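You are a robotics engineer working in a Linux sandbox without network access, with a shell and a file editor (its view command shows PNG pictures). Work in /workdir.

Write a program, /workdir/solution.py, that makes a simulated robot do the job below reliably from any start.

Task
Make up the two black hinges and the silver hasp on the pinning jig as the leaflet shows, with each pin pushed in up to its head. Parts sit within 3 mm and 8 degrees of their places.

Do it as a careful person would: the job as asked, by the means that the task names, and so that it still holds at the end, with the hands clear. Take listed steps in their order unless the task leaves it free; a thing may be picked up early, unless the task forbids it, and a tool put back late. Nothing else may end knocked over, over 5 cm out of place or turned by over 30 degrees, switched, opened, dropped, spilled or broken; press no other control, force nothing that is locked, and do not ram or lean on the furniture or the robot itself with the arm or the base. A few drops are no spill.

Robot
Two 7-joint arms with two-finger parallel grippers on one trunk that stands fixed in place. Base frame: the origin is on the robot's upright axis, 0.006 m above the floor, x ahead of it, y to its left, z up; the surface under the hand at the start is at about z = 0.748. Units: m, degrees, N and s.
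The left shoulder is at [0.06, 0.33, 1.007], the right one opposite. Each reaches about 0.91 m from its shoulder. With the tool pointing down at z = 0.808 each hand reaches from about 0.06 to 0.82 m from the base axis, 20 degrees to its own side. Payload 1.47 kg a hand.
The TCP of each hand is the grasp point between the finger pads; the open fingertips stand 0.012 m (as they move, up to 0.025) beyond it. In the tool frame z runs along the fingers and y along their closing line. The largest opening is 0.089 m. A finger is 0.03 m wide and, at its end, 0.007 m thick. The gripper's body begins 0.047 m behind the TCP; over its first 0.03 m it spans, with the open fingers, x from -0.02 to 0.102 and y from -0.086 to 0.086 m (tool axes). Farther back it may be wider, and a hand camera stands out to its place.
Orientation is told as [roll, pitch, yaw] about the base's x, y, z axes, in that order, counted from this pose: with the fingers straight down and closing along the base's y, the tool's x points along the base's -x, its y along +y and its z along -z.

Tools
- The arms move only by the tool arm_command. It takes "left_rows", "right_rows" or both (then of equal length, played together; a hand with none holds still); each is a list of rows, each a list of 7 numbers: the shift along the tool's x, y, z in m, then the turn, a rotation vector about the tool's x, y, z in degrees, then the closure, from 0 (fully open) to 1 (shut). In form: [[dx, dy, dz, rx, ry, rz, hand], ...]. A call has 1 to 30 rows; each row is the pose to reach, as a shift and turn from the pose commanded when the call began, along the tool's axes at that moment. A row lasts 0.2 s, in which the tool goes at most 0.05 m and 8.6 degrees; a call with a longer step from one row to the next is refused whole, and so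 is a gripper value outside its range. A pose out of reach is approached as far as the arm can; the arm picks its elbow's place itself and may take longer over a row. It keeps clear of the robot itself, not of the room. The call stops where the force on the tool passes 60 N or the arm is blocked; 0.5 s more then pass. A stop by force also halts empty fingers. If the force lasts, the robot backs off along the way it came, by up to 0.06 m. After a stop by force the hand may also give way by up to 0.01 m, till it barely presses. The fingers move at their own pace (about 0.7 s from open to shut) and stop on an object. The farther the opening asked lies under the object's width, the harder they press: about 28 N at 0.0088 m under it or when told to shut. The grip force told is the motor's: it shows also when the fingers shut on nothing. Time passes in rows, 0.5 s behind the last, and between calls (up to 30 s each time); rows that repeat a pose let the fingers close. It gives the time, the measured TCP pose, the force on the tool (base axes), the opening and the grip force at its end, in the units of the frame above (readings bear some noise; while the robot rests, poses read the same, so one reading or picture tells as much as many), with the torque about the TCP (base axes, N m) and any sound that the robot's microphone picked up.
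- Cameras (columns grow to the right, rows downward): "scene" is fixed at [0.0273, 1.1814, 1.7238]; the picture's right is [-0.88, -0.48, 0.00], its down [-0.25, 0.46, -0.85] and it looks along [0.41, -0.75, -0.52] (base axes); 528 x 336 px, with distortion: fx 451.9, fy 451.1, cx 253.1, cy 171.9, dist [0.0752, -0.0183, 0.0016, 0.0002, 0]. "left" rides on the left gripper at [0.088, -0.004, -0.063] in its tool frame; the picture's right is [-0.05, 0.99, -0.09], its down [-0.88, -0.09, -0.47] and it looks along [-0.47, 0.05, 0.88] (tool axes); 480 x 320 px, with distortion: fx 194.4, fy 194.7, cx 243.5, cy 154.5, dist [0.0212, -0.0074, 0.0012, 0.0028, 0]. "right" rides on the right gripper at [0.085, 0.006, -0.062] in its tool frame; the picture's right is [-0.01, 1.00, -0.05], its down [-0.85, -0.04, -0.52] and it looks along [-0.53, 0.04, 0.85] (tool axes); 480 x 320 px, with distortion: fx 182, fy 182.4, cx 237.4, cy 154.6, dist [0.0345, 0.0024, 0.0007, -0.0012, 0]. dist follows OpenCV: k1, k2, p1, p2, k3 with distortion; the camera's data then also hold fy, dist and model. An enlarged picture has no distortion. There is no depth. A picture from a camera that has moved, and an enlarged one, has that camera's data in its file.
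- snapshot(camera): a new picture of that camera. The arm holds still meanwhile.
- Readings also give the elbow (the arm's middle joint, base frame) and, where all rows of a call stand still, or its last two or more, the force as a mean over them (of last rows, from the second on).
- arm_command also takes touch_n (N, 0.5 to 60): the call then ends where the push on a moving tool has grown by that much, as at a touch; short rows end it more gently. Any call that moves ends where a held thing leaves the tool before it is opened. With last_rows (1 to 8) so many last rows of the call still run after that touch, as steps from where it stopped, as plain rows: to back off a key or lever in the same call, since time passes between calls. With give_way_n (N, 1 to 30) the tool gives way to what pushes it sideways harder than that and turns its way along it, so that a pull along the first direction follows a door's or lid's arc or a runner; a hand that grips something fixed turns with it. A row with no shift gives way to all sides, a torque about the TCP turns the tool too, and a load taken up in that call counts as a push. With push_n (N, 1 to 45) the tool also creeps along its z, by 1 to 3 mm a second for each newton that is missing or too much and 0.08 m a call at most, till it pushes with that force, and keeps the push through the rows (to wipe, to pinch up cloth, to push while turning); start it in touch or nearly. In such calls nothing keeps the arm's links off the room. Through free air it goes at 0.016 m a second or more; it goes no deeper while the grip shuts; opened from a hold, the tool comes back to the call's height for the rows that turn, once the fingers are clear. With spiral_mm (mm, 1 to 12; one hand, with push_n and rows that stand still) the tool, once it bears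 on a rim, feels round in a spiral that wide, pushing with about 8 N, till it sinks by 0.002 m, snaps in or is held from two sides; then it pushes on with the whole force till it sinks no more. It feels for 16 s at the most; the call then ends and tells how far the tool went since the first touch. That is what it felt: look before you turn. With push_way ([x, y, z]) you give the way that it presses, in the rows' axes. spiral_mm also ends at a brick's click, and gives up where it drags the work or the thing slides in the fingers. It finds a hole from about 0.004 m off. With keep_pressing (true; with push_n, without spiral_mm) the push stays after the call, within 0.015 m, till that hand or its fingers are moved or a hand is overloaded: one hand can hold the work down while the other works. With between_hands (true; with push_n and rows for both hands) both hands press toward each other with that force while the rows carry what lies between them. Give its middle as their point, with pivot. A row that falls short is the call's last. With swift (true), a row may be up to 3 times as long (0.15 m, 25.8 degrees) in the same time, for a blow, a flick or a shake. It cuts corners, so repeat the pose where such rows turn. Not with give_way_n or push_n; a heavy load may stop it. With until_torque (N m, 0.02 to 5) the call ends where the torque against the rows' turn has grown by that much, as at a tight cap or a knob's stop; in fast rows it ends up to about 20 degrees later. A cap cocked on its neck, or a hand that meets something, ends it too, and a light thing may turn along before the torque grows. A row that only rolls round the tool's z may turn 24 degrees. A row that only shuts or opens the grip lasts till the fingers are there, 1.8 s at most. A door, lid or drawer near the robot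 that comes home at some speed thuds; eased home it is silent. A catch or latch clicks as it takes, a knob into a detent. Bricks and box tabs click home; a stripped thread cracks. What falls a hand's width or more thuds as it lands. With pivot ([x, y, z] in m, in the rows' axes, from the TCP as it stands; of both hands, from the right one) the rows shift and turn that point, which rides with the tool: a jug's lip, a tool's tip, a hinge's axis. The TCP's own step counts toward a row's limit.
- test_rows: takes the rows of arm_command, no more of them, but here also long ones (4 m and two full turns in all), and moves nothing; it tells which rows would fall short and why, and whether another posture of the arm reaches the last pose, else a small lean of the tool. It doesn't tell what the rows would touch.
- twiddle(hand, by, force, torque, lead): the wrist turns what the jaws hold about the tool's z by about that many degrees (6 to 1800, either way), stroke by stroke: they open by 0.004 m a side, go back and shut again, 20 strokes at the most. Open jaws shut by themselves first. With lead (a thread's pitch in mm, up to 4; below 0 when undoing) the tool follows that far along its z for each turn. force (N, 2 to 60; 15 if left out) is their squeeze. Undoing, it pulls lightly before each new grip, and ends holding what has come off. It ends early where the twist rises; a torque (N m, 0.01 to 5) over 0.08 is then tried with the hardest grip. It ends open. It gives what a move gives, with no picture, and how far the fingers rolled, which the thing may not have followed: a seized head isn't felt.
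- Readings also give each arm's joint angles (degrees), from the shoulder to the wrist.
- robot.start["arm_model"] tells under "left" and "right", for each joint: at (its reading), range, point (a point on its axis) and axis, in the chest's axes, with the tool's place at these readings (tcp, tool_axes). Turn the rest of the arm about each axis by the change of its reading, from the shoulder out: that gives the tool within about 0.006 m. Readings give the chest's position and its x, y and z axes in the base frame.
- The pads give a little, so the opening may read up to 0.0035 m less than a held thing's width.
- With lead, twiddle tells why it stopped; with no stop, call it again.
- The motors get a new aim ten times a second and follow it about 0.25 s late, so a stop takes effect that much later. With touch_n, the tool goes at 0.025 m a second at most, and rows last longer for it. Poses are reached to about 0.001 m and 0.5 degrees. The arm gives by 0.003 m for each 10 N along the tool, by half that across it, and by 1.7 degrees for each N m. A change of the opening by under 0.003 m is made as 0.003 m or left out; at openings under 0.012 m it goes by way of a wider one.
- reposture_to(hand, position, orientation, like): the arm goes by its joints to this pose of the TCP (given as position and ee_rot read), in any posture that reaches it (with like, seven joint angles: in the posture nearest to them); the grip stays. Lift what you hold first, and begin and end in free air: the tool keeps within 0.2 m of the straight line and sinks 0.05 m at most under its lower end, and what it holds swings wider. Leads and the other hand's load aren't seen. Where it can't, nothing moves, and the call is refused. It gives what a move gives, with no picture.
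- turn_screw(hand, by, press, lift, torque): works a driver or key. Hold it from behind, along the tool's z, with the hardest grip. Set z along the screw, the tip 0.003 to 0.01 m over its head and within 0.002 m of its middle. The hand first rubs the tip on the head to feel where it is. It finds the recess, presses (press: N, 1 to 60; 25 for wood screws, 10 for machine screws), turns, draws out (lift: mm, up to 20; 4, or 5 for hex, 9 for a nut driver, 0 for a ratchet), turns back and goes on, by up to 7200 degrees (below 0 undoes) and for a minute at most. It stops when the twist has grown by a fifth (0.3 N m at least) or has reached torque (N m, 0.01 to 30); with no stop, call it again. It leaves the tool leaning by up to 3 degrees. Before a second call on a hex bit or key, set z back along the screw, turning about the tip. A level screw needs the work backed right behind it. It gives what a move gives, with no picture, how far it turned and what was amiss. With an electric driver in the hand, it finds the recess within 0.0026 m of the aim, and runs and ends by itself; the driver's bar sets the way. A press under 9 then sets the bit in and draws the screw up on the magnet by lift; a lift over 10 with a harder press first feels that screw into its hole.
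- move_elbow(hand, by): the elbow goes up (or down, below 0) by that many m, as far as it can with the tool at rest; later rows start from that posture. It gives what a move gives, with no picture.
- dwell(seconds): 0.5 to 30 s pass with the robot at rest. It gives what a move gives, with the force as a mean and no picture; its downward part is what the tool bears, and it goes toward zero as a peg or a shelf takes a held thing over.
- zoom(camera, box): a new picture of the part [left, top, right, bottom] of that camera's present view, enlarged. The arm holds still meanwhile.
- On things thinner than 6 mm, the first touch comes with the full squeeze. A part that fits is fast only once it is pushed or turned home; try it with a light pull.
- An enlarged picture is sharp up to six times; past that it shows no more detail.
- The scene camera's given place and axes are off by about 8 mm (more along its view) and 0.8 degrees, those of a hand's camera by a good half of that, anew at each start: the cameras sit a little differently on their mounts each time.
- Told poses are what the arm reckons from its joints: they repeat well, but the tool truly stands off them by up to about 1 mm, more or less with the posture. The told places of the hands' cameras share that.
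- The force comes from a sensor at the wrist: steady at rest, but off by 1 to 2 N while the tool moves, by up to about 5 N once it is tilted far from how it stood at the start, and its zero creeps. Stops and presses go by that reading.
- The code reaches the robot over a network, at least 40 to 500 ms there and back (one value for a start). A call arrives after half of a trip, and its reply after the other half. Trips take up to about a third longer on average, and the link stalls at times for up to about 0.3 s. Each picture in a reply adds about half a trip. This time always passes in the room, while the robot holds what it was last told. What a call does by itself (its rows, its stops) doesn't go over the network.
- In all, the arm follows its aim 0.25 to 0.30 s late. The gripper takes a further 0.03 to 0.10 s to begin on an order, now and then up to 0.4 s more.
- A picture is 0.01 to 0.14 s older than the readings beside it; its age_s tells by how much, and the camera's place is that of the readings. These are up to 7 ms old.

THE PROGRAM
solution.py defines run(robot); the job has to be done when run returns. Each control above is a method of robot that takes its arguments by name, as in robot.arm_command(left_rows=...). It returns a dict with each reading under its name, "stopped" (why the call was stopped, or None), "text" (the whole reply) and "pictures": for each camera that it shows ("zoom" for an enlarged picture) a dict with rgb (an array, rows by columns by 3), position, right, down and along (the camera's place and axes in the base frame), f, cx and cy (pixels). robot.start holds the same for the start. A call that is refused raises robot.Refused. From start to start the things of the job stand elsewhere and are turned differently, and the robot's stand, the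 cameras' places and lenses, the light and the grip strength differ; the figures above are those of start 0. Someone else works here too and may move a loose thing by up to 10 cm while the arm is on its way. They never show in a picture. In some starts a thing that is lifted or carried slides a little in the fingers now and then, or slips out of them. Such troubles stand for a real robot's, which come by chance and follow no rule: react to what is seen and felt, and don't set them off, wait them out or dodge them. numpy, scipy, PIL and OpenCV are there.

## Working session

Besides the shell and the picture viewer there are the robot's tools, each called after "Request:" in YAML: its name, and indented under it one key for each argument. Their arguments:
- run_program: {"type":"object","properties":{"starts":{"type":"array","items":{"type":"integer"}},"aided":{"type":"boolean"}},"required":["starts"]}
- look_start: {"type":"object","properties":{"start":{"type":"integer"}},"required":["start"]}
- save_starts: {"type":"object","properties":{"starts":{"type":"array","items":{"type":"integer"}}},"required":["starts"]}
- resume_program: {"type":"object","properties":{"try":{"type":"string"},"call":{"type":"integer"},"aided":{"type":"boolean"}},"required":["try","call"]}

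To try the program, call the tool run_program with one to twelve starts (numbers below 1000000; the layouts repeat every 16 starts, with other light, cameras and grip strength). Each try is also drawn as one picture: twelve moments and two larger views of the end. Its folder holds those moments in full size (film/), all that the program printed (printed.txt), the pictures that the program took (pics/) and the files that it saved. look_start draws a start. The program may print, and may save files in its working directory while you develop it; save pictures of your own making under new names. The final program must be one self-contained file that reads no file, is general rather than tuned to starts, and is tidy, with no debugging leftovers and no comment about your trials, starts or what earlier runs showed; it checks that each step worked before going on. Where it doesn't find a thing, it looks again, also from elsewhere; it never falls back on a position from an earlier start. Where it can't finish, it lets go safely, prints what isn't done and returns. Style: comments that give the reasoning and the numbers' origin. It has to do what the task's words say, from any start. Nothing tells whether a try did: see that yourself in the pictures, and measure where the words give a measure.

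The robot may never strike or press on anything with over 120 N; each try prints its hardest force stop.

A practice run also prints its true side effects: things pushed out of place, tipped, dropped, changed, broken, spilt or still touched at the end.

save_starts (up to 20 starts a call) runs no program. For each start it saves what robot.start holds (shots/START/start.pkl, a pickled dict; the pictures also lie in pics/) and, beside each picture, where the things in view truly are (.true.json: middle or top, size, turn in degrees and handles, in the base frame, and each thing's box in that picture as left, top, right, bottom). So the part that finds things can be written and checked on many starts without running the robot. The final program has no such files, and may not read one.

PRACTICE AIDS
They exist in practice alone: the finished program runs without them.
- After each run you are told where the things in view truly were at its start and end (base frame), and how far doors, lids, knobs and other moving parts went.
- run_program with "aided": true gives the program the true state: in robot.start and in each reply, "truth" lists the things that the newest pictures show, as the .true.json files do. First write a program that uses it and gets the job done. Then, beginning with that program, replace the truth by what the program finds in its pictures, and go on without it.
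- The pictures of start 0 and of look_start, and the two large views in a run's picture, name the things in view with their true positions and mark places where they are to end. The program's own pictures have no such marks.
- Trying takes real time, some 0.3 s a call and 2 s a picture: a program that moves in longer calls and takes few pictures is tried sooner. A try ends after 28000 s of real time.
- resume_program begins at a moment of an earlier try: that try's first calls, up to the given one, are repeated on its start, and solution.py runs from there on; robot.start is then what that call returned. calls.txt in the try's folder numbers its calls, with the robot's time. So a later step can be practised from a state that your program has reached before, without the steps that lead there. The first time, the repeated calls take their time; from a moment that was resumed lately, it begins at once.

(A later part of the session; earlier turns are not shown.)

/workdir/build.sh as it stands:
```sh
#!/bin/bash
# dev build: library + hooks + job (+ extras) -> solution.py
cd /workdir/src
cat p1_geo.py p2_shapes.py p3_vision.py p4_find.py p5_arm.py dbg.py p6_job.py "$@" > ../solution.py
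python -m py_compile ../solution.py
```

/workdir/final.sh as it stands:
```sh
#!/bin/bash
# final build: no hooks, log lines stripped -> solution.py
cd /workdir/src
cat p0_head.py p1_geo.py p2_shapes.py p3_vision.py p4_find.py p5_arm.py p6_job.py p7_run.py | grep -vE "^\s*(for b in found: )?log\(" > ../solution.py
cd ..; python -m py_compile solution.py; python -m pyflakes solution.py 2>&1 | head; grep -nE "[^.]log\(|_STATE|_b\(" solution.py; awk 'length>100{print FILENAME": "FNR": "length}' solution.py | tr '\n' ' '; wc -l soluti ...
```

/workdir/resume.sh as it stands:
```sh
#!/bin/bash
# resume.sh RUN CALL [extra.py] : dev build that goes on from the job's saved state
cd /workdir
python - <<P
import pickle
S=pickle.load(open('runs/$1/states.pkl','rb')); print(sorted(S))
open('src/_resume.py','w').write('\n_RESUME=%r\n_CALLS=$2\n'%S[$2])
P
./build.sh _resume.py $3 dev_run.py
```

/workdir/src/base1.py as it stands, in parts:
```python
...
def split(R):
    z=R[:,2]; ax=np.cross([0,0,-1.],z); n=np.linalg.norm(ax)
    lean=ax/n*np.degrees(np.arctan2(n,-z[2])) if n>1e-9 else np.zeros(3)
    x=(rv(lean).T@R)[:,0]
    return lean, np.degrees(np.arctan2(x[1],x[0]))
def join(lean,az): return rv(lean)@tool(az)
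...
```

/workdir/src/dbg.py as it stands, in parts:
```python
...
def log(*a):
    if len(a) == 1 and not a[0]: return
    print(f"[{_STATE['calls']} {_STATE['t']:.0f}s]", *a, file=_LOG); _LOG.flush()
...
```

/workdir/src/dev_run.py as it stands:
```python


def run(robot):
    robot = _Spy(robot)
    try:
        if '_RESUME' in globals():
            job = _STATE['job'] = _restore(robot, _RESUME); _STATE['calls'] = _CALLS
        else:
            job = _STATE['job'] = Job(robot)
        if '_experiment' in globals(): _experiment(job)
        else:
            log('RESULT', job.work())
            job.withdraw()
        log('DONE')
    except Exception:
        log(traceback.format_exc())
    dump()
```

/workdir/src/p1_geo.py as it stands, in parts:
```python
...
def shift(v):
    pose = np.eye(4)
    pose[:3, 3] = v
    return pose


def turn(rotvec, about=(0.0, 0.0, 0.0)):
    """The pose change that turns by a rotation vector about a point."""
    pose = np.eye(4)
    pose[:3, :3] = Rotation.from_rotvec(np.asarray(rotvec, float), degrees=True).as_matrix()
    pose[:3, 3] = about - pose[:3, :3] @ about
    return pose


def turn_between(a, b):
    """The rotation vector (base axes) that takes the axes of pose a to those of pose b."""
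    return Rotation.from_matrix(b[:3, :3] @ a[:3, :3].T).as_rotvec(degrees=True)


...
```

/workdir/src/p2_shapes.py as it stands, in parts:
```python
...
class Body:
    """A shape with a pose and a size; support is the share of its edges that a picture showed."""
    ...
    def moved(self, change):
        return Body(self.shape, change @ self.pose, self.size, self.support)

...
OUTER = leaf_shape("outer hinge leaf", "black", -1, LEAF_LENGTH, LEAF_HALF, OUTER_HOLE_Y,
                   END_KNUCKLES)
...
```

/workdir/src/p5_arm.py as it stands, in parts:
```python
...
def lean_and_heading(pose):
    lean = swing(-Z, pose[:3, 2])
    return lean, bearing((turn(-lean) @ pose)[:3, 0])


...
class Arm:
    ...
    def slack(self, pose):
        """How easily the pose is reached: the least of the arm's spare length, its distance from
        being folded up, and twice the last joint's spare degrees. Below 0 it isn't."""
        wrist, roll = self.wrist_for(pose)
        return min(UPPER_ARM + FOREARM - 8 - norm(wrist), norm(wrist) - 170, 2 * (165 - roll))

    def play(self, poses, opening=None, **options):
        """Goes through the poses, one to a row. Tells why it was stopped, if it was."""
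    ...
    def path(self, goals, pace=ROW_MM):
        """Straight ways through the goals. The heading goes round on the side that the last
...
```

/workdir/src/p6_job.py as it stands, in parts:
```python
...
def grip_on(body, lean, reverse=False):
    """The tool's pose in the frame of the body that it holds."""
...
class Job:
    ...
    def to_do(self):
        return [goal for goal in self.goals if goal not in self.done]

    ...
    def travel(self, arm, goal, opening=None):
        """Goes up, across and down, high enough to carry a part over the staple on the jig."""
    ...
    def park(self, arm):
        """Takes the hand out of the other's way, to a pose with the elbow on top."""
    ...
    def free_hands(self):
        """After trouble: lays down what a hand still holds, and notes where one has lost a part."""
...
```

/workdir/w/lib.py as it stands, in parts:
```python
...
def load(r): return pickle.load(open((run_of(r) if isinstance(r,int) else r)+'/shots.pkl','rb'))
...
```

```bash
cd /workdir && sed -n 431,830p src/p6_job.py
```

```text
    def pick(self, arm, body, grip, width=None):
        """Takes the part up, after two looks from ever closer."""
        width = (width or GRIPS[body.shape][0]) * self.size
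        self.forget(body)
        self.travel(arm, shift(55 * Z) @ body.pose @ grip, opening=width + 2 * CLEARANCE)
        body = self.look_at(arm, body, 12.0, 8.0)
        pose = body.pose @ grip
        up = unit(Z - pose[2, 1] * pose[:3, 1])   # the hand comes down in the plane of its pads
        tips = apply(pose, [[x, 0.0, fingertip_reach(width)] for x in (-PAD_HALF, PAD_HALF)])
        hover = (body.corners @ up).max() - (tips @ up).min() + 4
        arm.go(shift(hover * up) @ pose)
        body = self.look_at(arm, body, 2.0, 0.0)
        arm.settle(shift(hover * up) @ body.pose @ grip)
        arm.feel(-(hover - 2.5) * up, pace=2.0)
        log('   TOUCHED' * bool(arm.stopped))
        if (arm.pose - body.pose @ grip)[2, 3] > 5.0:
            raise Missed(f"something is in the fingers' way at the {body.shape.name}")
        arm.rest_at(body.pose @ grip)
        log('   grip miss', arm.place - (body.pose @ grip)[:3, 3], arm.force)
        arm.set_opening(0.0)
        log('   gripped', arm.opening, width, arm.force, _STATE['reply'][arm.name + '_grip_force'])
        arm.load, arm.width = body.moved(inverse(arm.pose)), width
        if not width - 2.0 < arm.opening < width + 1.5:
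            self.let_go(arm)
            raise Missed(f"the fingers missed the {body.shape.name}")
        self.lost.pop()
        arm.back_off(20 * Z)

    def let_go(self, arm):
        arm.set_opening(max(arm.width, arm.opening) + 10.0)
        arm.load = None
        arm.back_off(30 * Z)

    def put_down(self, arm, pose):
        """Lowers the hand to the pose, till it touches, and tells where it left the part."""
        self.travel(arm, shift(25 * Z) @ pose)
        if not arm.feel(-19 * Z, pace=3.0):
            arm.feel(-12 * Z)
        lying = arm.load.moved(arm.pose)
        lying = lying.moved(shift((self.table - lying.corners[:, 2].min()) * Z))
        log('   put down', arm.place - pose[:3, 3], arm.force)
        self.loose.insert(0, lying)
        self.let_go(arm)
        return lying

    def stage(self, body, goal):
        """Lays the part on the table, turned so that one grip serves from there to the jig."""
        options = [(arm, grip_on(body, lean, reverse) @ turn(half * Z))
                   for arm in self.arms for reverse in (False, True)
                   for lean, half in ((15.0, 180), (10.0, 0), (25.0, 0), (40.0, 0))]
        best = (0.0, None)
        for ease, arm, grip in sorted(((self.ease(arm, body.pose @ grip), arm, grip)
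                                       for arm, grip in options), key=lambda option: -option[0]):
            if ease > best[0]:
                onward, lying = self.best_spot(arm, grip, goal)
                best = max(best, (min(ease, onward), arm, grip, lying), key=lambda plan: plan[0])
        if best[1] is None:
            raise Missed(f"the {body.shape.name} is out of reach")
        _, arm, grip, lying = best
        log('  STAGE', best[0], arm.name, lean_and_heading(body.pose @ grip), lying.middle, bearing(lying.pose[:3, 0]))
        self.pick(arm, body, grip)
        return self.put_down(arm, lying.pose @ grip)

    def rescue(self, body):
        """Takes a part that leans, lies on another face or is hemmed in. The pinches are tried in
        turn, and the part is laid on the bare table."""
        plans = {}
        for (rank, (axis, width, place)), arm, side, lean in itertools.product(
                enumerate(pinches(body.shape)), self.arms, (-1, 1), (-22.0, -5.0, 5.0, 25.0)):
            pose, depth = pinch_on(body, axis, width, place, side, lean)
            ease = self.ease(arm, pose)
            if ease > 0 and abs(pose[2, 1]) < 0.75:
                for merit, end in self.ways_down(arm, body, pose, lean):
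                    plans.setdefault((rank, side * lean > 0), []).append(
                        (merit + ease + 2 * depth - 5 * rank, arm, pose, end, width))
        best = [max(alike, key=lambda plan: plan[0]) for alike in plans.values()]
        for _, arm, pose, end, width in sorted(best, key=lambda plan: -plan[0]):
            log('  RESCUE', arm.name, width, body.local(apply(pose, [0, 0, 24])), lean_and_heading(pose), lean_and_heading(end), body.tilt, body.moved(end @ inverse(pose)).tilt)
            with contextlib.suppress(Missed):
                self.pick(arm, body, inverse(body.pose) @ pose, width)
                self.forget(self.put_down(arm, end))
                return
        raise Trouble(f"the fingers can't get at the {body.shape.name}")

    def fetch(self, goal):
        """Takes up a part for the goal with a grip that serves at the jig. Tells the arm."""
        for _ in range(4):
            body = self.locate(goal)
            if lies_well(body):
                try:
                    if self.best_grip(body, goal)[0] < 2 + 2 * self.troubles:
                        body = self.stage(body, goal)
                    _, arm, body, grip = self.best_grip(body, goal)
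                    log('  carry', _, arm.name, lean_and_heading(body.pose @ grip))
                    self.pick(arm, body, grip)
                    arm.check_grip()
                    return arm
                except Missed:
                    log('  MISSED', sys.exc_info()[1])
                    body = self.locate(goal)
            self.rescue(body)
        raise Trouble(f"the {goal.shape.name} won't lie so that it can be taken")

    # --- At the jig ---

    def watch(self, arm, goal):
        """Brings the other hand to where it sees a pin from the side, since the working hand's
        camera looks down on it and can't tell its height well. Tells whether it got there."""
        watcher = self.other(arm)
        aside = watcher.side * np.cross(Z, self.ahead)
        for distances, rolls in (((240.0, 280.0, 330.0), (15.0, 25.0)), ((205.0,), (0.0, 10.0))):
            views = [shift(goal.pose[:3, 3] + far * aside - back * self.ahead + 130 * Z)
                     @ turn(-roll * watcher.side * self.ahead) @ hand_pose(bearing(self.ahead), 20.0)
                     for far in distances for back in (70.0, 110.0) for roll in rolls]
            view = max(views, key=lambda pose: self.ease(watcher, pose, rise=0.0))
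            if self.ease(watcher, view, rise=0.0) > 0:
                if norm(watcher.aim - view) > 0.01:
                    watcher.go(view)
                return True
        log('   UNWATCHED')
        return False

    def jig_pictures(self, arm, region, hiding, watched):
        """Pictures of the region by this hand, and by the other if it watches, set on the jig."""
        pictures = [self.register(arm.photograph(around(region, 16)), hiding)]
        if watched:
            side = self.other(arm).photograph(around(region, 22))
            pictures.append(self.register(side, [*hiding, pictures[0].fingers], reach=8.0))
        return pictures

    def see_load(self, arm, goal, watched):
        """Where the held part is against the jig."""
        arm.check_grip()
        body = arm.load.moved(arm.pose)
        pictures = self.jig_pictures(arm, np.vstack([body.corners, goal.corners]), [body], watched)
        body, fingers = arm.load.moved(pictures[0].tool), [pictures[0].fingers]
        if watched:
            seen = fit(fit(body, pictures, fingers, tilt=8.0, reach=12.0), pictures, fingers,
                       tilt=8.0)
        else:
            seen = refit(body, pictures)
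        if seen.support < 0.8:
            slid = find_slid(body, pictures)
            log('  SLID?', _b(seen), _b(slid))
            seen = slid if slid.support > seen.support + 0.1 else seen
        log('  held', _b(seen), 'slid', body.local(seen.middle) - body.shape.middle, turn_between(body.pose, seen.pose) @ body.pose[:3, :3], arm.opening)
        if seen.support < 0.55:
            raise Trouble(f"the {body.shape.name} has shifted in the fingers")
        arm.load = unrolled(seen).moved(inverse(pictures[0].tool))
        return unrolled(seen)

    def line_up(self, arm, target, goal, watched=False):
        """Brings the held part to the target. Tells where it is then, in the tool's frame."""
        for _ in range(4):
            seen = self.see_load(arm, goal, watched)
            held = seen.moved(inverse(arm.pose))
            pose = target.pose @ inverse(held.pose)
            lean, roll = np.degrees(np.arcsin([pose[:3, 2] @ self.ahead, abs(pose[2, 1])]))
            if not LEANS[0] - 10 < lean < LEANS[-1] + 12 or roll > 12 or arm.slack(pose) < -5:
                raise Trouble(f"the {goal.shape.name} has turned too far in the fingers")
            arm.settle(pose)
            if np.linalg.norm(seen.corners - target.corners, axis=1).max() < 3.0:
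                break
        return held

    def seat(self, arm, goal):
        """Lowers a leaf over its pegs, or the staple into its pocket. The arm isn't as exact as
        the pocket and the strap's slot are tight, so where the part stops short it is moved round
        in a small circle under a light push."""
        rim = {STRAP: LOOP_TOP - POCKET_DEPTH, STAPLE: POCKET_DEPTH}.get(goal.shape, PEG_HEIGHT)
        above = goal.moved(shift((rim * self.size + 4) * Z))
        self.travel(arm, shift(8 * Z) @ above.pose @ inverse(arm.load.pose))
        held = self.line_up(arm, above, goal)
        press = 2.2 if goal.shape is STAPLE else 0.7   # 3 N to the mm; more would pry a leaf loose

        def height():
            return held.moved(arm.pose).pose[2, 3] - goal.pose[2, 3]

        for radius in (0.8, 1.3, 1.8, 2.4):
            arm.feel(-(height() + 3.0) * Z, pace=1.2)
            log('   seat', goal.local(held.moved(arm.pose).pose[:3, 3]), arm.force)
            if height() < 1.2 or not arm.holds:
                break
            pressed = shift(-press * Z) @ arm.aim
            arm.play([shift(apply(turn(angle * Z), radius * X)) @ pressed
                      for angle in range(0, 400, 30)] + [shift(0.7 * Z) @ pressed])
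        if height() > 5.0:
            raise Trouble(f"the {goal.shape.name} doesn't go down into its place")
        self.lost.append(goal)
        self.let_go(arm)
        arm.back_off(-35 * self.ahead, ROW_MM)

    def check(self, arm, goals):
        """Looks whether these parts sit in their places, and ticks their steps off or back on."""
        picture = arm.photograph(around(np.vstack([goal.corners for goal in goals]), 18))
        self.register(picture, [goal for goal in goals if goal not in self.done])
        for goal in goals:
            body = refit(goal, [picture], {*self.done, *goals} - {goal})
            log('  placed', _b(body), goal.local(body.pose[:3, 3]), turn_between(goal.pose, body.pose))
            # A little within the task's 3 mm and 8 degrees.
            self.tick(goal, body.support > 0.55 and norm(body.middle - goal.middle) < 2.2
                      and norm(turn_between(body.pose, goal.pose)) < 6.0)

    def tick(self, goal, in_place):
        if goal in self.done and not in_place:
            self.done.remove(goal)
            self.lost.append(goal)
        elif goal not in self.done and in_place:
            self.done.append(goal)
            self.lost = [body for body in self.lost if body.shape is not goal.shape]

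    def start_pin(self, arm, goal):
        """Sets the pin into the first knuckle. Its friction builds up over the first 9 mm and may
        be more than the pads can pass on, so they push only until they slide."""
        lead = 5.0
        ready = goal.moved(shift(-(PIN_LENGTH * self.size + lead) * self.ahead))
        self.travel(arm, shift(8 * Z - 3 * self.ahead) @ ready.pose @ inverse(arm.load.pose))
        watched = self.watch(arm, goal)
        for _ in range(3):
            start = ready.pose @ inverse(self.line_up(arm, ready, goal, watched).pose)
            depth, most = -lead, 0.0
            for gone, push in arm.pushing(start, self.ahead):
                if push < most - 4.0:
                    break
                depth, most = gone - lead, max(most, push)
                if depth > 14.0 * self.size or push > (9.0 if depth < 1.9 else 30.0):
                    break
            arm.relax()
            if depth > 3.0 or not arm.holds:
                self.lost.append(ready.moved(shift(-20 * Z)))   # where it would fall
                self.let_go(arm)
                return
            arm.go(start, pace=3.0)   # it has met the knuckle's face
        raise Trouble("the pin doesn't go into the knuckle")

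    def see_pin(self, arm, goal, watched):
        """The pin as it sticks in the joint, and the gap between its head and the knuckle. It is
        loose in the bore, and droops by up to 20 degrees while only its tip is in."""
        length, leaves = PIN_LENGTH * self.size, self.leaves_of(goal)
        region = np.vstack([goal.corners, goal.corners - (length - 8) * self.ahead])
        pictures = self.jig_pictures(arm, region, [goal], watched)
        hiding = [*leaves, pictures[0].fingers]
        shifts = combined([np.eye(4)], np.outer(spread(2.5, 0.5), self.ahead),
                          np.outer(spread(2.0, 0.5), goal.pose[:3, 0]))
        free = dict(height=1.0, tilt=5.0) if watched else dict(height=0.0)
        found = []
        for gap, droop in itertools.product(np.arange(0.0, length, 4.0), (0.0, 7.0, 14.0, 21.0)):
            if not droop or (watched and gap > length - 20):
                pin = goal.moved(turn(droop * goal.pose[:3, 0], goal.pose[:3, 3])
                                 @ shift(-gap * self.ahead))
                pin = best_of(pin, pictures[0], shifts, 1.0, hiding)
                found.append(fit(pin, pictures, hiding, yaw=2.0, reach=7.0, **free))
        # Of a pin that is nearly home little is seen, and so little may match by chance.
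        pin = max(found, key=lambda pin: pin.support + 0.1 * norm(pin.middle - goal.middle) / length)
        outer = fit(leaves[0], pictures[:1], [leaves[1], pin], height=0.0)   # it has play on its pegs
        mouth = (outer if outer.support > 0.5 else leaves[0]).at([0.0, -LEAF_HALF, KNUCKLE])
        log('  gap %.2f' % ((mouth - pin.pose[:3, 3]) @ self.ahead), 'jig %.2f leaf %.2f' % ((goal.middle - pin.middle) @ self.ahead, outer.support), _b(pin))
        return pin, (mouth - pin.pose[:3, 3]) @ self.ahead

    def push_home(self, pin, goal, limit):
        """Pushes on the end of the pin's head with the tip of a shut finger, which can't slip, and
        lifts the head level as soon as it bears. The hand is as upright as its reach allows, so
        that the other finger's tip stays above the rests. Tells the arm."""
        end, home = (body.at([0.0, -HEAD_LENGTH, 0.3]) for body in (pin, goal))
        gap, plans = (home - end) @ self.ahead, []
        for arm, lean, side in itertools.product(self.arms, range(10, 41, 5), (-1, 1)):
            pose = (shift(end - 4 * self.ahead) @ turn(lean * goal.pose[:3, 0])
                    @ hand_pose(bearing(self.ahead) + 90 * side, 0.0)
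                    @ shift([0, -side * FINGER_THICKNESS, -fingertip_reach(0.0)]))
            # The arm gives by 0.7 mm for each N, so it has to aim that far beyond.
            ease = self.ease(arm, shift((gap + 4 + 0.7 * limit) * self.ahead) @ pose, rise=30.0)
            plans.append((ease - 2 * lean if ease > 3 else ease - 100, arm, pose))
        _, arm, start = max(plans, key=lambda plan: plan[0])
        log('  PUSH', arm.name, lean_and_heading(start))
        self.travel(arm, shift(20 * Z) @ start, opening=0.0)
        if not arm.feel(-20 * Z, pace=2.5):
            arm.settle(start)
        above = arm.place[2] - start[2, 3] + 0.5 * bool(arm.stopped)
        if above > 3.5:
            raise Trouble("something lies behind the pin's head")
        for gone, push in arm.pushing(shift(above * Z) @ start, self.ahead,
                                      home - end - gap * self.ahead - above * Z):
            if push > limit or gone > gap + 13:
                break
        arm.relax()
        arm.back_off(-5 * self.ahead)
        return arm

    def finish_pin(self, arm, goal):
        """Pushes a started pin in up to its head, harder each time that a look shows a gap."""
        far_out = True
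        for limit in (30.0, 38.0, 46.0, 52.0, None):
            pin, gap = self.see_pin(arm, goal, far_out and self.watch(arm, goal))
            if not far_out and (pin.support < 0.7 or gap > 0.6 * PIN_LENGTH * self.size):
                pin, gap = self.see_pin(arm, goal, self.watch(arm, goal))
            if pin.support < 0.6 or gap < 0.6:   # the gap is measured to about 0.3 mm
                self.tick(goal, pin.support >= 0.6)
                return
            if limit:
                arm, far_out = self.look_down(goal, self.push_home(pin, goal, limit)), False
        raise Trouble("the pin doesn't go in up to its head")

    def look_down(self, goal, arm=None):
        """Takes a hand, this one if it can, to where it sees the goal's place. Tells the arm."""
        point = goal.pose[:3, 3] - 10 * self.ahead
        view = self.view(point, 150.0, arm and [arm])
        _, arm, pose = view if view[0] > 0 else self.view(point, 150.0)
        self.travel(arm, pose, opening=20.0)
        return arm

    # --- The steps ---

    def inspect(self, arm, goal):
        """Sees whether the step is done, and whether the joint's other parts still sit."""
        if goal.shape is PIN:
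            self.finish_pin(arm, goal)
            arm = min(self.arms, key=lambda arm: norm(arm.place - goal.middle))
        goals = [leaf for leaf in self.leaves_of(goal) if leaf in self.done or leaf is goal]
        self.check(arm, goals or [goal])

    def clear_way(self, goal):
        """Moves parts out of a pin's lane, but for one pin: that one will be used."""
        bodies = [body for body in self.loose if body.support > 0.75 and self.in_way(body, goal)]
        pins = [body for body in bodies if body.shape is PIN]
        for body in bodies:
            later = [other for other in self.to_do if other.shape is body.shape]
            if later and body not in pins[:1]:
                log('  CLEAR', _b(body))
                try:
                    self.stage(body, later[-1])
                except Missed:
                    self.rescue(body)

    def free_hands(self):
        """After trouble: lays down what a hand still holds, and notes where one has lost a part."""
        for arm in self.arms:
            if arm.load and arm.holds:
                goal = next(goal for goal in self.to_do if goal.shape is arm.load.shape)
                for grip in (inverse(arm.load.pose), grip_on(arm.load, LEANS[0])):
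                    ease, lying = self.best_spot(arm, grip, goal)
                    if ease > 0:   # else it has turned too far to be laid down level
                        break
                if lying is None:
                    raise Trouble("there is no bare spot on the table")
                self.forget(self.put_down(arm, lying.pose @ grip))
            elif arm.load:
                body = arm.load.moved(arm.pose)
                self.lost.append(body.moved(shift((self.table + 15 - body.middle[2]) * Z)))
                self.let_go(arm)

    def step(self):
        """Does the first step that is still to be done."""
        goal = self.to_do[0]
        log('STEP', self.goals.index(goal), goal.shape.name, _save(self))
        self.free_hands()
        if any(body.shape is goal.shape and goal.covers(body.middle, 45.0) for body in self.lost):
            self.inspect(self.look_down(goal), goal)   # it may have got there after all
            if self.to_do[:1] != [goal]:
                return
        self.clear_way(goal)
        arm = self.fetch(goal)
        (self.start_pin if goal.shape is PIN else self.seat)(arm, goal)
        self.inspect(arm, goal)
        if goal not in self.done:
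            raise Trouble(f"the {goal.shape.name} doesn't sit in its place")

    def work(self):
        """Goes through the steps, trying again after trouble. Tells why it gave up, if it did."""
        most = -1
        while not self.goals or self.to_do:
            try:
                self.step() if self.goals else self.prepare()
                why = "parts keep leaving their places"
            except (Trouble, self.robot.Refused) as trouble:
                why = str(trouble)
                log('TROUBLE', why)
            progress = len(self.done) if self.goals else -1
            self.troubles, most = 0 if progress > most else self.troubles + 1, max(most, progress)
            if self.troubles >= MOST_TROUBLES:
                return why
        return None

    def withdraw(self):
        """Lays down what is still held, and takes both hands clear of the work."""
        if self.jig is None:
            return
        for _ in range(3):
            try:
                self.free_hands()
                for arm in sorted(self.arms, key=lambda arm: -arm.place[2]):
                    self.park(arm)
                return
            except (Trouble, self.robot.Refused) as trouble:
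                why = str(trouble)
        print(f"The hands couldn't be taken clear, because {why}.")
```

```bash
cd /workdir && ./final.sh; cat w/drops.sh w/f.sh w/sum.sh; for r in 026 027 029; do w/drops.sh $r; done 2>&1 | cut -c1-170 | head -120
```

```text
python3.13: No module named pyflakes
solution.py: 1054: 102 solution.py: 1601: 101 solution.py: 1737: 101 solution.py: 1738: 102 1883 solution.py
#!/bin/bash
for d in /workdir/runs/$1_start*; do echo "== $(basename $d) $(grep RESULT $d/log.txt)"
grep -E "DROPPED|TROUBLE|RESCUE|MISSED|Error|UNWATCHED" $d/log.txt | grep -v "on purpose" | sed -E 's/; the commanded pose.*//; s/ [0-9]+s\]/]/; s/  +/ /g; s/the (left|right) arm was stopped: //; s/DROPPED ([a-z]+ ?[a-z]*).*/D:\1/; s/RESCUE [a-z]+ ([0-9]+).*\) ([0-9]+)\.[-0-9e]* ([0-9]+)\..*/R(w\1 \2>\3)/; s/TROUBLE the/T:/; s/TROUBLE stopped in row.*left the tool/T:slip/' | cut -c1-70 | tr '\n' ' '; echo; done
#!/bin/bash
# f.sh RUNDIR from to [width] [keep-push]
awk -v a=$2 -v b=$3 '{n=substr($1,2)+0; if(n>=a&&n<=b)print}' /workdir/runs/$1/log.txt | grep -v "  jig\|${5:- push }" | sed -E 's/  +/ /g; s/np.float64//g; s/array//g; s/; the commanded.*//' | cut -c1-${4:-170}
#!/bin/bash
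# sum.sh RUNNO : short digest of each try's log
for d in /workdir/runs/$1_start*; do echo "== $(basename $d) steps $(grep -c STEP $d/log.txt) stages $(grep -c STAGE $d/log.txt) tucks $(grep -c TUCK $d/log.txt) gaps $(grep -o 'gap [-0-9.]*' $d/log.txt | cut -c5- | tr '\n' ' ') $(grep RESULT $d/log.txt)"
grep -E "${2:-TROUBLE|SLID|TOUCHED|Error|ELBOW right|LAYFLAT|CLEAR}" $d/log.txt | sed -E 's/; the commanded pose.*//; s/ [0-9]+s\]/]/; s/  +/ /g; s/the (left|right) arm was stopped: //' | cut -c1-${4:-130} | head -${3:-12}; done
== 026_start32 [671 879s] RESULT None
[143] T:slip [300] T:slip [452] TROUBLE something is in the fingers' way at the outer hasp leaf [468] TROUBLE something is in the fingers' way at the outer hasp leaf 
== 026_start33 [620 793s] RESULT None
[279] T:slip 
== 026_start34 [612 825s] RESULT None
[325] T:slip 
== 026_start35 [811 1357s] RESULT None
[103] T:slip [149] T:slip [188] T: inner hinge leaf isn't where it was [458] T:slip 
== 026_start36 [625 1046s] RESULT None
[522] T: pin doesn't sit in its place 
== 026_start37 [608 909s] RESULT None

== 027_start38 [702 960s] RESULT None
[213] T: pin doesn't sit in its place [457] T: right arm fell short [458] T: right arm fell short 
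== 027_start39 [622 852s] RESULT None
[131] T:slip 
== 027_start40 [582 938s] RESULT None

== 027_start41 [655 975s] RESULT None
[94] T: staple doesn't sit in its place 
== 027_start42 [644 913s] RESULT None
[157] T:slip 
== 027_start43 [717 1047s] RESULT None
[327] T:slip [522] T:slip 
== 027_start45 [620 868s] RESULT None

== 027_start46 [877 1234s] RESULT None
[67] T:slip [597] T:slip [623] T:slip [779] T:slip 
== 027_start47 [683 960s] RESULT None
[559] T: hasp strap isn't where it was 
== 029_start48 [705 1010s] RESULT None
[69] T:slip [87] T: staple isn't where it was [168] T: inner hinge leaf isn't held squarely [603] T:slip 
== 029_start54 [576 936s] RESULT None
```

```bash
cd /workdir && w/drops.sh 030 | cut -c1-2600; python - <<'P'
import pickle
for r in ('030_start49','030_start63','030_start52'):
    print(r, sorted(pickle.load(open(f'/workdir/runs/{r}/states.pkl','rb'))))
P
```

```text
== 030_start49 [884 2138s] RESULT the left arm was stopped: stopped in row 1 (left hand): the held thing left the tool; the commanded pose is now the measured one
[75] D:staple  [103] R(w28 126>65) [206] D:outer hinge [244] T: outer hinge leaf has turned too far in the fingers [304] D:inner hinge [324] MISSED something is in the fingers' way at the inner hinge leaf [330] R(w50 1>1) [412] D:pin  [540] D:outer hinge [558] MISSED something is in the fingers' way at the outer hinge leaf [564] R(w47 9>9) [576] R(w47 9>9) [587] R(w50 9>9) [598] R(w50 9>9) [609] R(w50 9>9) [615] T: outer hinge leaf isn't where it was [634] MISSED the fingers missed the outer hinge leaf [731] TROUBLE no outer hinge leaf is to be seen [821] TROUBLE no outer hinge leaf is to be seen [853] T: left arm fell short [856] T: left arm fell short [882] T: left arm fell short [884] T:slip 
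== 030_start50 [1088 1945s] RESULT None
[68] D:staple  [123] D:outer hinge [139] MISSED something is in the fingers' way at the outer hinge leaf [144] R(w50 18>0) [224] D:inner hinge [278] D:pin  [401] D:outer hinge [407] R(w50 22>0) [481] D:inner hinge [520] T: inner hinge leaf isn't where it was [578] D:pin  [601] MISSED something is in the fingers' way at the pin [606] R(w11 2>2) [614] R(w4 2>2) [629] R(w11 2>2) [638] R(w64 2>2) [651] R(w64 2>2) [656] T: pin isn't where it was [674] MISSED something is in the fingers' way at the pin [679] R(w11 10>6) [829] D:outer hasp [887] D:hasp strap [934] MISSED something is in the fingers' way at the pin [939] R(w11 6>1) [948] R(w64 6>7) [969] D:pin  
== 030_start52 [1374 2472s] RESULT None
[74] D:staple  [96] MISSED something is in the fingers' way at the staple [108] R(w38 1>1) [118] R(w38 1>1) [126] R(w28 1>1) [138] R(w28 1>1) [150] R(w38 1>1) [162] R(w38 1>1) [171] R(w28 1>1) [187] R(w28 1>1) [200] T: fingers can't get at the staple [258] D:outer hinge [313] D:inner hinge [368] D:pin  [383] MISSED something is in the fingers' way at the pin [388] R(w11 1>1) [398] R(w4 1>1) [411] R(w11 1>1) [418] T: pin isn't where it was [435] MISSED something is in the fingers' way at the pin [441] R(w11 3>3) [453] R(w11 3>3) [463] R(w4 3>3) [481] R(w64 3>3) [493] R(w4 3>3) [503] R(w11 3>3) [514] R(w11 3>3) [526] R(w64 3>3) [565] T:slip [692] T:slip [707] T: outer hinge leaf isn't where it was [722] T:slip [742] D:outer hinge [804] D:inner hinge [814] R(w47 12>0) [830] R(w47 12>0) [834] T: inner hinge leaf isn't where it was [839] R(w47 9>0) [923] D:pin  [948] MISSED something is in the fingers' way at the pin [956] R(w11 5>2) [966] R(w64 5>6) [976] R(w11 5>2) [984] R(w4 5>2) [1129] D:outer hasp [1138] R(w50 176>90) [1146] R(w47 176>89) [1151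] T: outer hasp leaf isn't where it was [1201] D:hasp strap [1239] MISSED the pin is out of reach [1260] R(w11 3>1) [1277] D:pin  
== 030_start63 [959 1430s] RESULT something lies behind the pin's head
[73] D:staple  [135] D:outer hinge [197] D:inner hinge [279] D:pin  [415] D:outer hinge [471] D:inner hinge [554] D:pin  [694] D:outer hasp [767] D:hasp strap [832] D:pin  [887] TROUBLE something lies behind the pin's head [899] TROUBLE something lies behind the pin's head [911] TROUBLE something lies behind the pin's head [922] TROUBLE something lies behind the pin's head [936] TROUBLE something lies behind the pin's head [948] TROUBLE something lies behind the pin's head [959] TROUBLE something lies behind the pin's head 
030_start49 [49, 75, 182, 206, 244, 285, 304, 388, 412, 516, 540, 615, 731, 821, 853, 856, 882]
030_start63 [49, 73, 109, 135, 171, 197, 253, 279, 387, 415, 450, 471, 532, 554, 668, 694, 746, 767, 806, 832, 887, 899, 911, 922, 936, 948]
030_start52 [48, 74, 200, 235, 258, 293, 313, 347, 368, 418, 565, 668, 692, 707, 722, 742, 784, 804, 834, 900, 923, 1106, 1129, 1151, 1180, 1201, 1232, 1277]
```

```bash
cd /workdir && w/f.sh 030_start49 835 890 200; echo; w/f.sh 027_start38 445 465 200
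```

```text
[835 2043s] at left [ 630.8 241.6 1001.6] [ 7.2 4.7 1.8 113.4 -0.9 40. 1.4] [ 134.9 319. 1294.8]
[837 2045s] at left [ 620.8 171.3 1002. ] [ 12. 5.8 4.8 111.9 -5.9 40.8 12.4] [ 139. 308.9 1292.9]
[838 2045s] found outer hasp leaf [599.3 312.5 852.6] yaw -110.8 tilt 0.0 sup 0.75 | err [-0.7 0.5 -1.4] yaw -111.0 tilt 0
[838 2045s] found outer hasp leaf [599.3 312.5 852.6] yaw -110.8 tilt 0.2 sup 0.75 | err [-0.7 0.5 -1.4] yaw -111.0 tilt 0 outer hinge leaf [723.3 131.5 851.3] yaw -87.0 tilt 42.5 sup 0.73 | err [ 0.3
[838 2045s] part outer hinge leaf [723.3 131.5 851.3] yaw -87.0 tilt 42.5 sup 0.73 | err [ 0.3 -0.5 -1.7] yaw -87.0 tilt 43
[838 2045s] STAGE 23.01205754916782 left (([ -5.38, -27.33, 0. ]), (4.80721030191483)) [460. 20. 829.56] -135.0
[839 2069s] at left [717.8 115.8 934.7] [18.9 27.6 -0.3 95.8 -7.1 29.3 28.7] [ 231.9 271.1 1242.1]
[840 2069s] look outer hinge leaf [722.9 131.4 853.4] yaw -86.8 tilt 42.5 sup 0.82 | err [-0.1 -0.6 0.4] yaw -87.0 tilt 43
[842 2071s] look outer hinge leaf [722.9 131.4 853.4] yaw -86.8 tilt 42.5 sup 0.86 | err [-0.1 -0.6 0.4] yaw -87.0 tilt 43
[848 2081s] grip miss [0.24 0.17 0.14] [-2.1 -1.3 0.9]
[849 2082s] gripped 12.5 12.221467769284043 [-2. -1.1 0.9] 28.4
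[853 2090s] SLID outer hinge leaf [ 0.69 -0.17 2.34] tilt 5 dyaw -0 h 42 open 12.5
[853 2090s] TROUBLE the left arm fell short
[853 2090s] STEP 4 outer hinge leaf None
[856 2095s] TROUBLE the left arm fell short
[856 2095s] STEP 4 outer hinge leaf None
[859 2100s] at left [426.7 -34.4 883.9] [32.2 26.1 15.4 95.1 -6.8 74.7 4.7] [ 199.9 224.8 1248.1]
[860 2102s] SLID outer hinge leaf [ 1.77 -0.03 -3.02] tilt 26 dyaw -0 h 35 open 12.2
[860 2102s] put down [ 1.76 0.14 29.16] [-2.2 -1.6 0.4]
[861 2103s] SLID outer hinge leaf [ 2.04 4.22 -25.04] tilt 0 dyaw -6 h 35 open 22.4
[864 2108s] at left [356.1 43.2 983.7] [ 32.5 -31.2 12.3 154.1 12.3 27.2 -7.4] [ -37.2 378. 1283.9]
[866 2110s] at left [308.4 -8. 983.7] [ 32.9 -30.7 23.2 152.3 11.4 27.6 4.6] [ -42.1 370.9 1283. ]
[867 2110s] found outer hinge leaf [425.9 -14.4 830.7] yaw -141.2 tilt 0.0 sup 0.83 | err [-0.1 0.6 1.7] yaw -141.0 tilt 0 outer hinge leaf [396.1 -38.9 830.7] yaw 39.5 tilt 0.0 sup 0.65
[867 2110s] part outer hinge leaf [425.9 -14.4 830.7] yaw -141.2 tilt 0.0 sup 0.83 | err [-0.1 0.6 1.7] yaw -141.0 tilt 0
[867 2110s] carry 21.65387065574527 left (([-23.39, -18.79, 0. ]), (-51.21494982509722))
[869 2116s] at left [396.4 -10.2 911.4] [ 38. -7.5 8.9 147.7 19.6 10.5 -22.6] [ 64.9 316.1 1303.9]
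[870 2116s] look outer hinge leaf [426. -14.8 830.2] yaw -141.2 tilt 0.0 sup 0.91 | err [0. 0.2 1.2] yaw -141.0 tilt 0
[872 2119s] look outer hinge leaf [426.2 -15.6 830. ] yaw -141.1 tilt 0.0 sup 0.90 | err [ 0.2 -0.6 1. ] yaw -141.0 tilt 0
[877 2126s] grip miss [-0.16 -0.28 0.13] [-1.8 -1.9 0.8]
[878 2127s] gripped 12.5 12.221467769284043 [-1.9 -2. 0.8] 28.0
[881 2134s] SLID outer hinge leaf [ 1.82 -18.73 -20.75] tilt 60 dyaw 17 h 89 open 12.2
[882 2136s] SLID outer hinge leaf [-0.26 -3.46 5.66] tilt 65 dyaw 6 h 80 open 12.2
[882 2136s] TROUBLE the left arm fell short
[882 2136s] STEP 4 outer hinge leaf None
[884 2138s] TEXT stopped in row 1 (left hand): the held thing left the tool
[884 2138s] SLID outer hinge leaf [ -7.45 -30.39 -22.41] tilt 100 dyaw 154 h 63 open 0.0
[884 2138s] TROUBLE the left arm was stopped: stopped in row 1 (left hand): the held thing left the tool
[884 2138s] RESULT the left arm was stopped: stopped in row 1 (left hand): the held thing left the tool
[888 2144s] DONE

[450 612s] SLID pin [ 0.98 0.15 -2. ] tilt 92 dyaw 1 h 35 open 20.3
[453 613s] gap 33.32 pin [684.2 -78.4 756.2] yaw -97.3 tilt 3.0 sup 0.96 | err [ 0.2 -0.4 0.2] yaw -97.0 tilt 92
[453 613s] PUSH right (([-1.38, -9.9 , 0. ]), (82.09481371152678))
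[457 622s] TROUBLE the right arm fell short
[457 622s] STEP 6 pin None
[458 623s] TROUBLE the right arm fell short
[458 623s] STEP 6 pin None
[462 633s] at left [639.4 -33.3 809.8] [ 30.7 37.9 1.3 103.8 -1.2 8.4 -0.2] [ 249.8 216.1 1206.1]
[465 634s] gap 33.46 pin [684.1 -78.3 756. ] yaw -97.0 tilt 2.9 sup 0.97 | err [ 0.1 -0.3 -0. ] yaw -97.0 tilt 92
[465 634s] PUSH right (([-1.38, -9.9 , 0. ]), (82.09481371152678))
```

```bash
cd /workdir && ls runs/030_start49; grep -nE "^ *(85[0-6]|87[89]|88[0-4])\b" runs/030_start49/calls.txt | cut -c1-400; echo; grep -nE "^ *(45[3-9])\b" runs/027_start38/calls.txt | cut -c1-400
```

```text
calls.txt
film
film.png
log.txt
pics
printed.txt
shots.pkl
solution.py
states.pkl
850:850 2083.8 s arm_command
851:851 2085.1 s arm_command
852:852 2088.5 s arm_command
853:853 2090.2 s arm_command
854:854 2092.0 s arm_command
855:855 2093.6 s arm_command
856:856 2095.4 s arm_command
878:878 2127.2 s arm_command
879:879 2128.8 s arm_command
880:880 2130.3 s arm_command
881:881 2134.1 s arm_command
882:882 2135.5 s arm_command
883:883 2136.8 s arm_command
884:884 2137.6 s arm_command

453:453 613.9 s zoom
454:454 616.5 s arm_command
455:455 617.8 s reposture_to
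456:456 618.9 s arm_command
457:457 621.7 s arm_command
458:458 623.2 s arm_command
459:459 624.3 s arm_command
```

```bash
cd /workdir && cat >> src/dbg.py <<'P'

_go = Arm.go
def _logged_go(self, *goals, **kw):
    before = self.pose, self.joints
    try: _go(self, *goals, **kw)
    except Trouble as e:
        if 'short' in str(e):
            log('   SHORT from', before[0][:3, 3], lean_and_heading(before[0]), before[1], 'to', goals[-1][:3, 3], lean_and_heading(goals[-1]), 'got', self.place, lean_and_heading(self.pose), self.joints, 'slack', self.slack(goals[-1]))
            log('   SHORT text', ' | '.join(l for l in _STATE['reply']['text'].split('\n') if not l.startswith(('left_', 'right_', 'chest', 't:')))[:500])
        raise
Arm.go = _logged_go
P
cat > src/x2.py <<'P'

def _experiment(job):
    job.troubles = 0
    arm = job.arms[0]
    try:
        job.free_hands()
    except Trouble as e: log('T', e)
    job.park(arm)
    goal = job.to_do[0]
    body = Body(OUTER, shift([426.2, -15.6, 824.]) @ turn(-141.1 * Z), job.size)
    body = body.moved(shift([426.2, -15.6, 900.] - body.middle))
    for lean in (30.0,):
        grip = grip_on(body, lean)
        job.travel(arm, body.pose @ grip)
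        end = shift(80 * Z) @ goal.pose @ grip
        for p in arm.path([end], 25.0):
            arm.play([p] * 2)
            log(p[:3, 3], lean_and_heading(p), 'miss', arm.place - p[:3, 3], turn_between(p, arm.pose), arm.joints)
P
./resume.sh 030_start49 856 x2.py
```

```text
[49, 75, 182, 206, 244, 285, 304, 388, 412, 516, 540, 615, 731, 821, 853, 856, 882]
```

Request:
resume_program:
  try: "030_start49"
  call: 856
  aided: true

```text
start 49: the program ran to its end; ended at 2128 s after 24 calls; force stops 0; side effects: none; picture: runs/031_start49/film.png
truly, at the start (base frame, m): outer hinge leaf middle [0.568, 0.228, 0.854], turned -111.0 degrees; inner hinge leaf middle [0.509, -0.164, 0.854], turned -74.0 degrees; long hinge pin middle [0.647, 0.086, 0.85], turned -110.0 degrees; outer hinge leaf middle [0.546, 0.139, 0.854], turned 159.0 degrees; inner hinge leaf middle [0.534, -0.252, 0.854], turned -74.0 degrees; long hinge pin middle [0.632, 0.046, 0.85], turned -110.0 degrees; outer hasp leaf middle [0.6, 0.312, 0.854], turned -111.0 degrees; slotted hasp strap middle [0.567, -0.369, 0.854], turned -74.0 degrees; long hinge pin middle [0.618, 0.005, 0.85], turned -110.0 degrees; trunk staple middle [0.666, -0.265, 0.837], turned -16.0 degrees; inner leaf board middle [0.541, -0.278, 0.835], turned -74.0 degrees; pin board middle [0.623, 0.015, 0.837], turned -110.0 degrees; outer leaf board middle [0.568, 0.23, 0.836], turned -111.0 degrees
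truly, at the end (base frame, m): outer hinge leaf middle [0.699, 0.125, 0.829], turned -101.0 degrees; inner hinge leaf middle [0.396, -0.039, 0.829], turned -140.0 degrees; long hinge pin middle [0.62, 0.085, 0.849], turned -90.0 degrees; outer hinge leaf middle [0.425, -0.014, 0.829], turned -139.0 degrees; inner hinge leaf middle [0.534, -0.252, 0.854], turned -74.0 degrees; long hinge pin middle [0.612, 0.043, 0.85], turned -89.0 degrees; outer hasp leaf middle [0.6, 0.312, 0.854], turned -111.0 degrees; slotted hasp strap middle [0.567, -0.369, 0.854], turned -74.0 degrees; long hinge pin middle [0.406, -0.021, 0.829], turned -139.0 degrees; trunk staple middle [0.736, -0.197, 0.868], turned 85.0 degrees; pin board middle [0.606, 0.015, 0.837], turned -102.0 degrees; leaflet middle [0.927, -0.138, 0.976], turned -99.0 degrees; inner leaf board middle [0.541, -0.278, 0.835], turned -74.0 degrees; outer leaf board middle [0.568, 0.23, 0.836], turned -111.0 degrees
```

```bash
cd /workdir && w/f.sh 031_start49 850 990 260
```

```text
[859 2100s] at left [427. -34.5 884.1] [32.2 26.2 15.4 95. -6.8 74.8 4.5] [ 200. 225.1 1248. ]
[860 2102s] SLID outer hinge leaf [ 1.39 0.22 -3.82] tilt 27 dyaw 0 h 35 open 12.5
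[860 2102s] put down [ 1.66 0.94 29.16] [-1.6 -1.6 -0.1]
[861 2103s] SLID outer hinge leaf [ 1.95 2.21 -24.4 ] tilt 0 dyaw -4 h 36 open 22.4
[866 2112s] at left [397.3 -11.1 925.7] [ 34.1 -9.4 12.4 146.8 18.8 13.1 -21.7] [ 56. 319.1 1303.8]
[867 2113s] [421.82 -10.58 928.41] (([-21.86, -19.63, 0. ]), (-47.80111917471628)) miss [-0.22 0.38 0.09] [ 0.02 -0.05 -0.01] [ 30.7 -6.6 13.2 143.1 13.8 14.4 -16.1]
[868 2114s] [445.71 -9.61 931.54] (([-20.38, -20.42, 0. ]), (-44.50223834943253)) miss [-0.31 0.61 -0.44] [-0.07 -0. -0.09] [ 28.3 -3.7 13.3 139.5 9.1 15.4 -10.9]
[869 2116s] [469.6 -8.65 934.67] (([-18.9 , -21.21, 0. ]), (-41.20335752414882)) miss [-0.2 0.55 0.53] [-0.09 0.08 -0.13] [ 26.5 -0.8 13. 135.2 4.5 17.3 -5.6]
[870 2117s] [493.49 -7.68 937.81] (([-17.41, -22. , 0. ]), (-37.90447669886509)) miss [-0.39 0.48 0.59] [-0.25 -0.24 0.02] [ 25.6 2. 12.2 131.3 -0.1 18.3 -0.1]
[871 2118s] [517.39 -6.72 940.94] (([-15.93, -22.79, 0. ]), (-34.60559587358135)) miss [-0.09 -0.08 0.66] [ 0.02 -0.26 -0.35] [ 25.3 5.1 11.1 126.7 -4.4 20.3 4.8]
[872 2119s] [541.28 -5.75 944.07] (([-14.44, -23.57, 0. ]), (-31.30671504829761)) miss [-0.48 0.25 0.23] [-0.18 0.05 -0.21] [ 25.3 8.2 9.8 122.1 -6.8 22.3 8.8]
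[873 2120s] [565.17 -4.79 947.21] (([-12.96, -24.36, 0. ]), (-28.007834223013887)) miss [ 0.13 0.29 -0.11] [-0.36 0.07 -0.08] [ 25.8 11.4 8.2 117.3 -9.3 24.1 13.1]
[874 2121s] [589.07 -3.82 950.34] (([-11.47, -25.15, 0. ]), (-24.708953397730145)) miss [-0.47 0.32 0.96] [-0.02 -0.05 -0.17] [ 26.7 14.4 6.4 112.3 -11.9 26.4 17. ]
[875 2122s] [612.96 -2.86 953.47] (([ -9.99, -25.94, 0. ]), (-21.410072572446413)) miss [-0.56 -0.44 0.53] [-0.03 0.12 -0.28] [ 27.2 17.8 5. 106.8 -13.1 28.6 20. ]
[876 2124s] [636.85 -1.89 956.61] (([ -8.51, -26.73, 0. ]), (-18.11119174716268)) miss [-0.45 -0.61 0.29] [ 0.06 0.03 -0.4 ] [ 27.9 21.3 3.5 101.2 -14.3 30.8 23. ]
[877 2125s] [660.74 -0.92 959.74] (([ -7.02, -27.52, 0. ]), (-14.812310921878954)) miss [-0.64 -0.18 0.36] [-0.22 -0.25 -0.4 ] [ 28.5 24.7 2. 95.9 -15. 32.4 25.6]
[878 2126s] [684.64 0.04 962.88] (([ -5.54, -28.31, 0. ]), (-11.513430096595226)) miss [-0.54 -0.54 0.52] [ 0.08 -0.28 -0.35] [ 29.3 28.6 0.4 89.4 -15.8 35.2 28.5]
[879 2127s] [708.53 1.01 966.01] (([ -4.05, -29.1 , 0. ]), (-8.214549271311485)) miss [-0.83 -0.71 0.49] [ 0.15 0.16 -0.37] [ 29.7 33. -0.8 82. -15.6 38.6 30.4]
[880 2128s] [732.42 1.97 969.14] (([ -2.57, -29.89, 0. ]), (-4.915668446027753)) miss [-1.02 -0.57 0.36] [-0.28 -0.18 -0.43] [ 29.9 37.3 -2.1 75. -15.5 40.7 32.7]
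[880 2128s] DONE
```

```bash
cd /workdir && python - <<'P'
import pickle, numpy as np
np.set_printoptions(suppress=True, precision=1, linewidth=200)
for r,a,b in (('030_start49',838,884),('027_start38',440,466)):
    for s in pickle.load(open(f'runs/{r}/shots.pkl','rb')):
        if a<=s['call']<=b: print(r, s['call'], s['hand'], s['tag'], s['tool'][:3,3], s['q'])
s=pickle.load(open('shots/0/start.pkl','rb'))
print(s['arm_model']['left']['range'], s['arm_model']['right']['range'])
P
cat > solution.py <<'P'
def run(robot):
    print(robot.start['text'])
P
```

```text
030_start49 838 left look_around [ 620.8  171.3 1002. ] [ 12.    5.8   4.8 111.9  -5.9  40.8  12.4]
030_start49 840 left look_at [717.8 115.8 934.7] [18.9 27.6 -0.3 95.8 -7.1 29.3 28.7]
030_start49 842 left look_at [717.3 119.4 909.8] [18.7 29.2 -0.5 97.7 -7.2 25.8 28.8]
030_start49 865 left look_around [356.1  43.2 983.7] [ 32.5 -31.2  12.3 154.1  12.3  27.2  -7.4]
030_start49 867 left look_around [308.4  -8.  983.7] [ 32.9 -30.7  23.2 152.3  11.4  27.6   4.6]
030_start49 870 left look_at [396.4 -10.2 911.4] [ 38.   -7.5   8.9 147.7  19.6  10.5 -22.6]
030_start49 872 left look_at [396.1 -11.5 869.5] [ 41.3  -0.5   7.9 148.3  29.5   2.7 -31.2]
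027_start38 452 right jig_pictures [651.7 -73.5 808. ] [ 13.2  57.2  40.5  81.7  91.2 -54.2 -79. ]
027_start38 453 left jig_pictures [624.1 171.8 886.1] [ 16.6  15.8  -2.9 118.4  28.7  26.9 -15.1]
027_start38 464 left jig_pictures [639.4 -33.3 809.8] [ 30.7  37.9   1.3 103.8  -1.2   8.4  -0.2]
027_start38 465 right jig_pictures [ 557.9 -302.6  886.9] [ -3.2   1.1   5.2 137.8  29.7  21.5 -13.5]
[[-175.0, 175.0], [-116.0, 118.0], [-175.0, 175.0], [-3.0, 181.0], [-175.0, 175.0], [-95.0, 178.0], [-175.0, 175.0]] [[-175.0, 175.0], [-116.0, 118.0], [-175.0, 175.0], [-3.0, 181.0], [-175.0, 175.0], [-95.0, 178.0], [-175.0, 175.0]]
```

Request:
resume_program:
  try: "030_start49"
  call: 882

```text
start 49: the program ran to its end; ended at 2136 s after 0 calls; force stops 0; side effects: none; picture: runs/032_start49/film.png
truly, at the start (base frame, m): outer hinge leaf middle [0.568, 0.228, 0.854], turned -111.0 degrees; inner hinge leaf middle [0.509, -0.164, 0.854], turned -74.0 degrees; long hinge pin middle [0.647, 0.086, 0.85], turned -110.0 degrees; outer hinge leaf middle [0.546, 0.139, 0.854], turned 159.0 degrees; inner hinge leaf middle [0.534, -0.252, 0.854], turned -74.0 degrees; long hinge pin middle [0.632, 0.046, 0.85], turned -110.0 degrees; outer hasp leaf middle [0.6, 0.312, 0.854], turned -111.0 degrees; slotted hasp strap middle [0.567, -0.369, 0.854], turned -74.0 degrees; long hinge pin middle [0.618, 0.005, 0.85], turned -110.0 degrees; trunk staple middle [0.666, -0.265, 0.837], turned -16.0 degrees; inner leaf board middle [0.541, -0.278, 0.835], turned -74.0 degrees; pin board middle [0.623, 0.015, 0.837], turned -110.0 degrees; outer leaf board middle [0.568, 0.23, 0.836], turned -111.0 degrees
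truly, at the end (base frame, m): outer hinge leaf middle [0.699, 0.125, 0.829], turned -101.0 degrees; inner hinge leaf middle [0.72, -0.01, 0.885], turned -148.0 degrees; long hinge pin middle [0.62, 0.085, 0.849], turned -90.0 degrees; outer hinge leaf middle [0.737, 0.019, 0.888], turned -89.0 degrees; inner hinge leaf middle [0.534, -0.252, 0.854], turned -74.0 degrees; long hinge pin middle [0.612, 0.043, 0.85], turned -89.0 degrees; outer hasp leaf middle [0.6, 0.312, 0.854], turned -111.0 degrees; slotted hasp strap middle [0.567, -0.369, 0.854], turned -74.0 degrees; long hinge pin middle [0.734, 0.001, 0.896], turned -159.0 degrees; trunk staple middle [0.736, -0.197, 0.868], turned 85.0 degrees; pin board middle [0.606, 0.015, 0.837], turned -102.0 degrees; leaflet middle [0.927, -0.138, 0.976], turned -99.0 degrees; inner leaf board middle [0.541, -0.278, 0.835], turned -74.0 degrees; outer leaf board middle [0.568, 0.23, 0.836], turned -111.0 degrees
t: 2135.5
left_position: [0.7359, 0.0008, 0.9289]
left_ee_rot: [0.5, 31.3, 175.7]
left_force: [-2.1, -0.1, 17.8]
left_torque: [0.1, 0.06, 0.03]
left_width: 0.0122
left_grip_force: 28.0
left_joint angles: [33.2, 40.1, -7.1, 78.0, -13.3, 33.9, 33.7]
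left_elbow: [0.2548, 0.2099, 1.1979]
right_position: [0.5781, -0.3743, 1.0744]
right_ee_rot: [0.0, 20.0, 175.0]
right_force: [0.2, -1.0, -1.2]
right_torque: [0.16, -0.13, 0.13]
right_width: 0.0137
right_grip_force: 0.1
right_joint angles: [-6.6, -7.4, 1.6, 114.2, 0.2, 53.3, 0.0]
right_elbow: [0.074, -0.33, 1.3041]
left joints allow a turn about the tool's z of: [230.0, -170.0]
chest position: [-0.0003, -0.0001, 1.0071]
chest axes: [[1.0, 0.0, 0.0004], [0.0, 1.0, 0.0], [-0.0004, 0.0, 1.0]]
```

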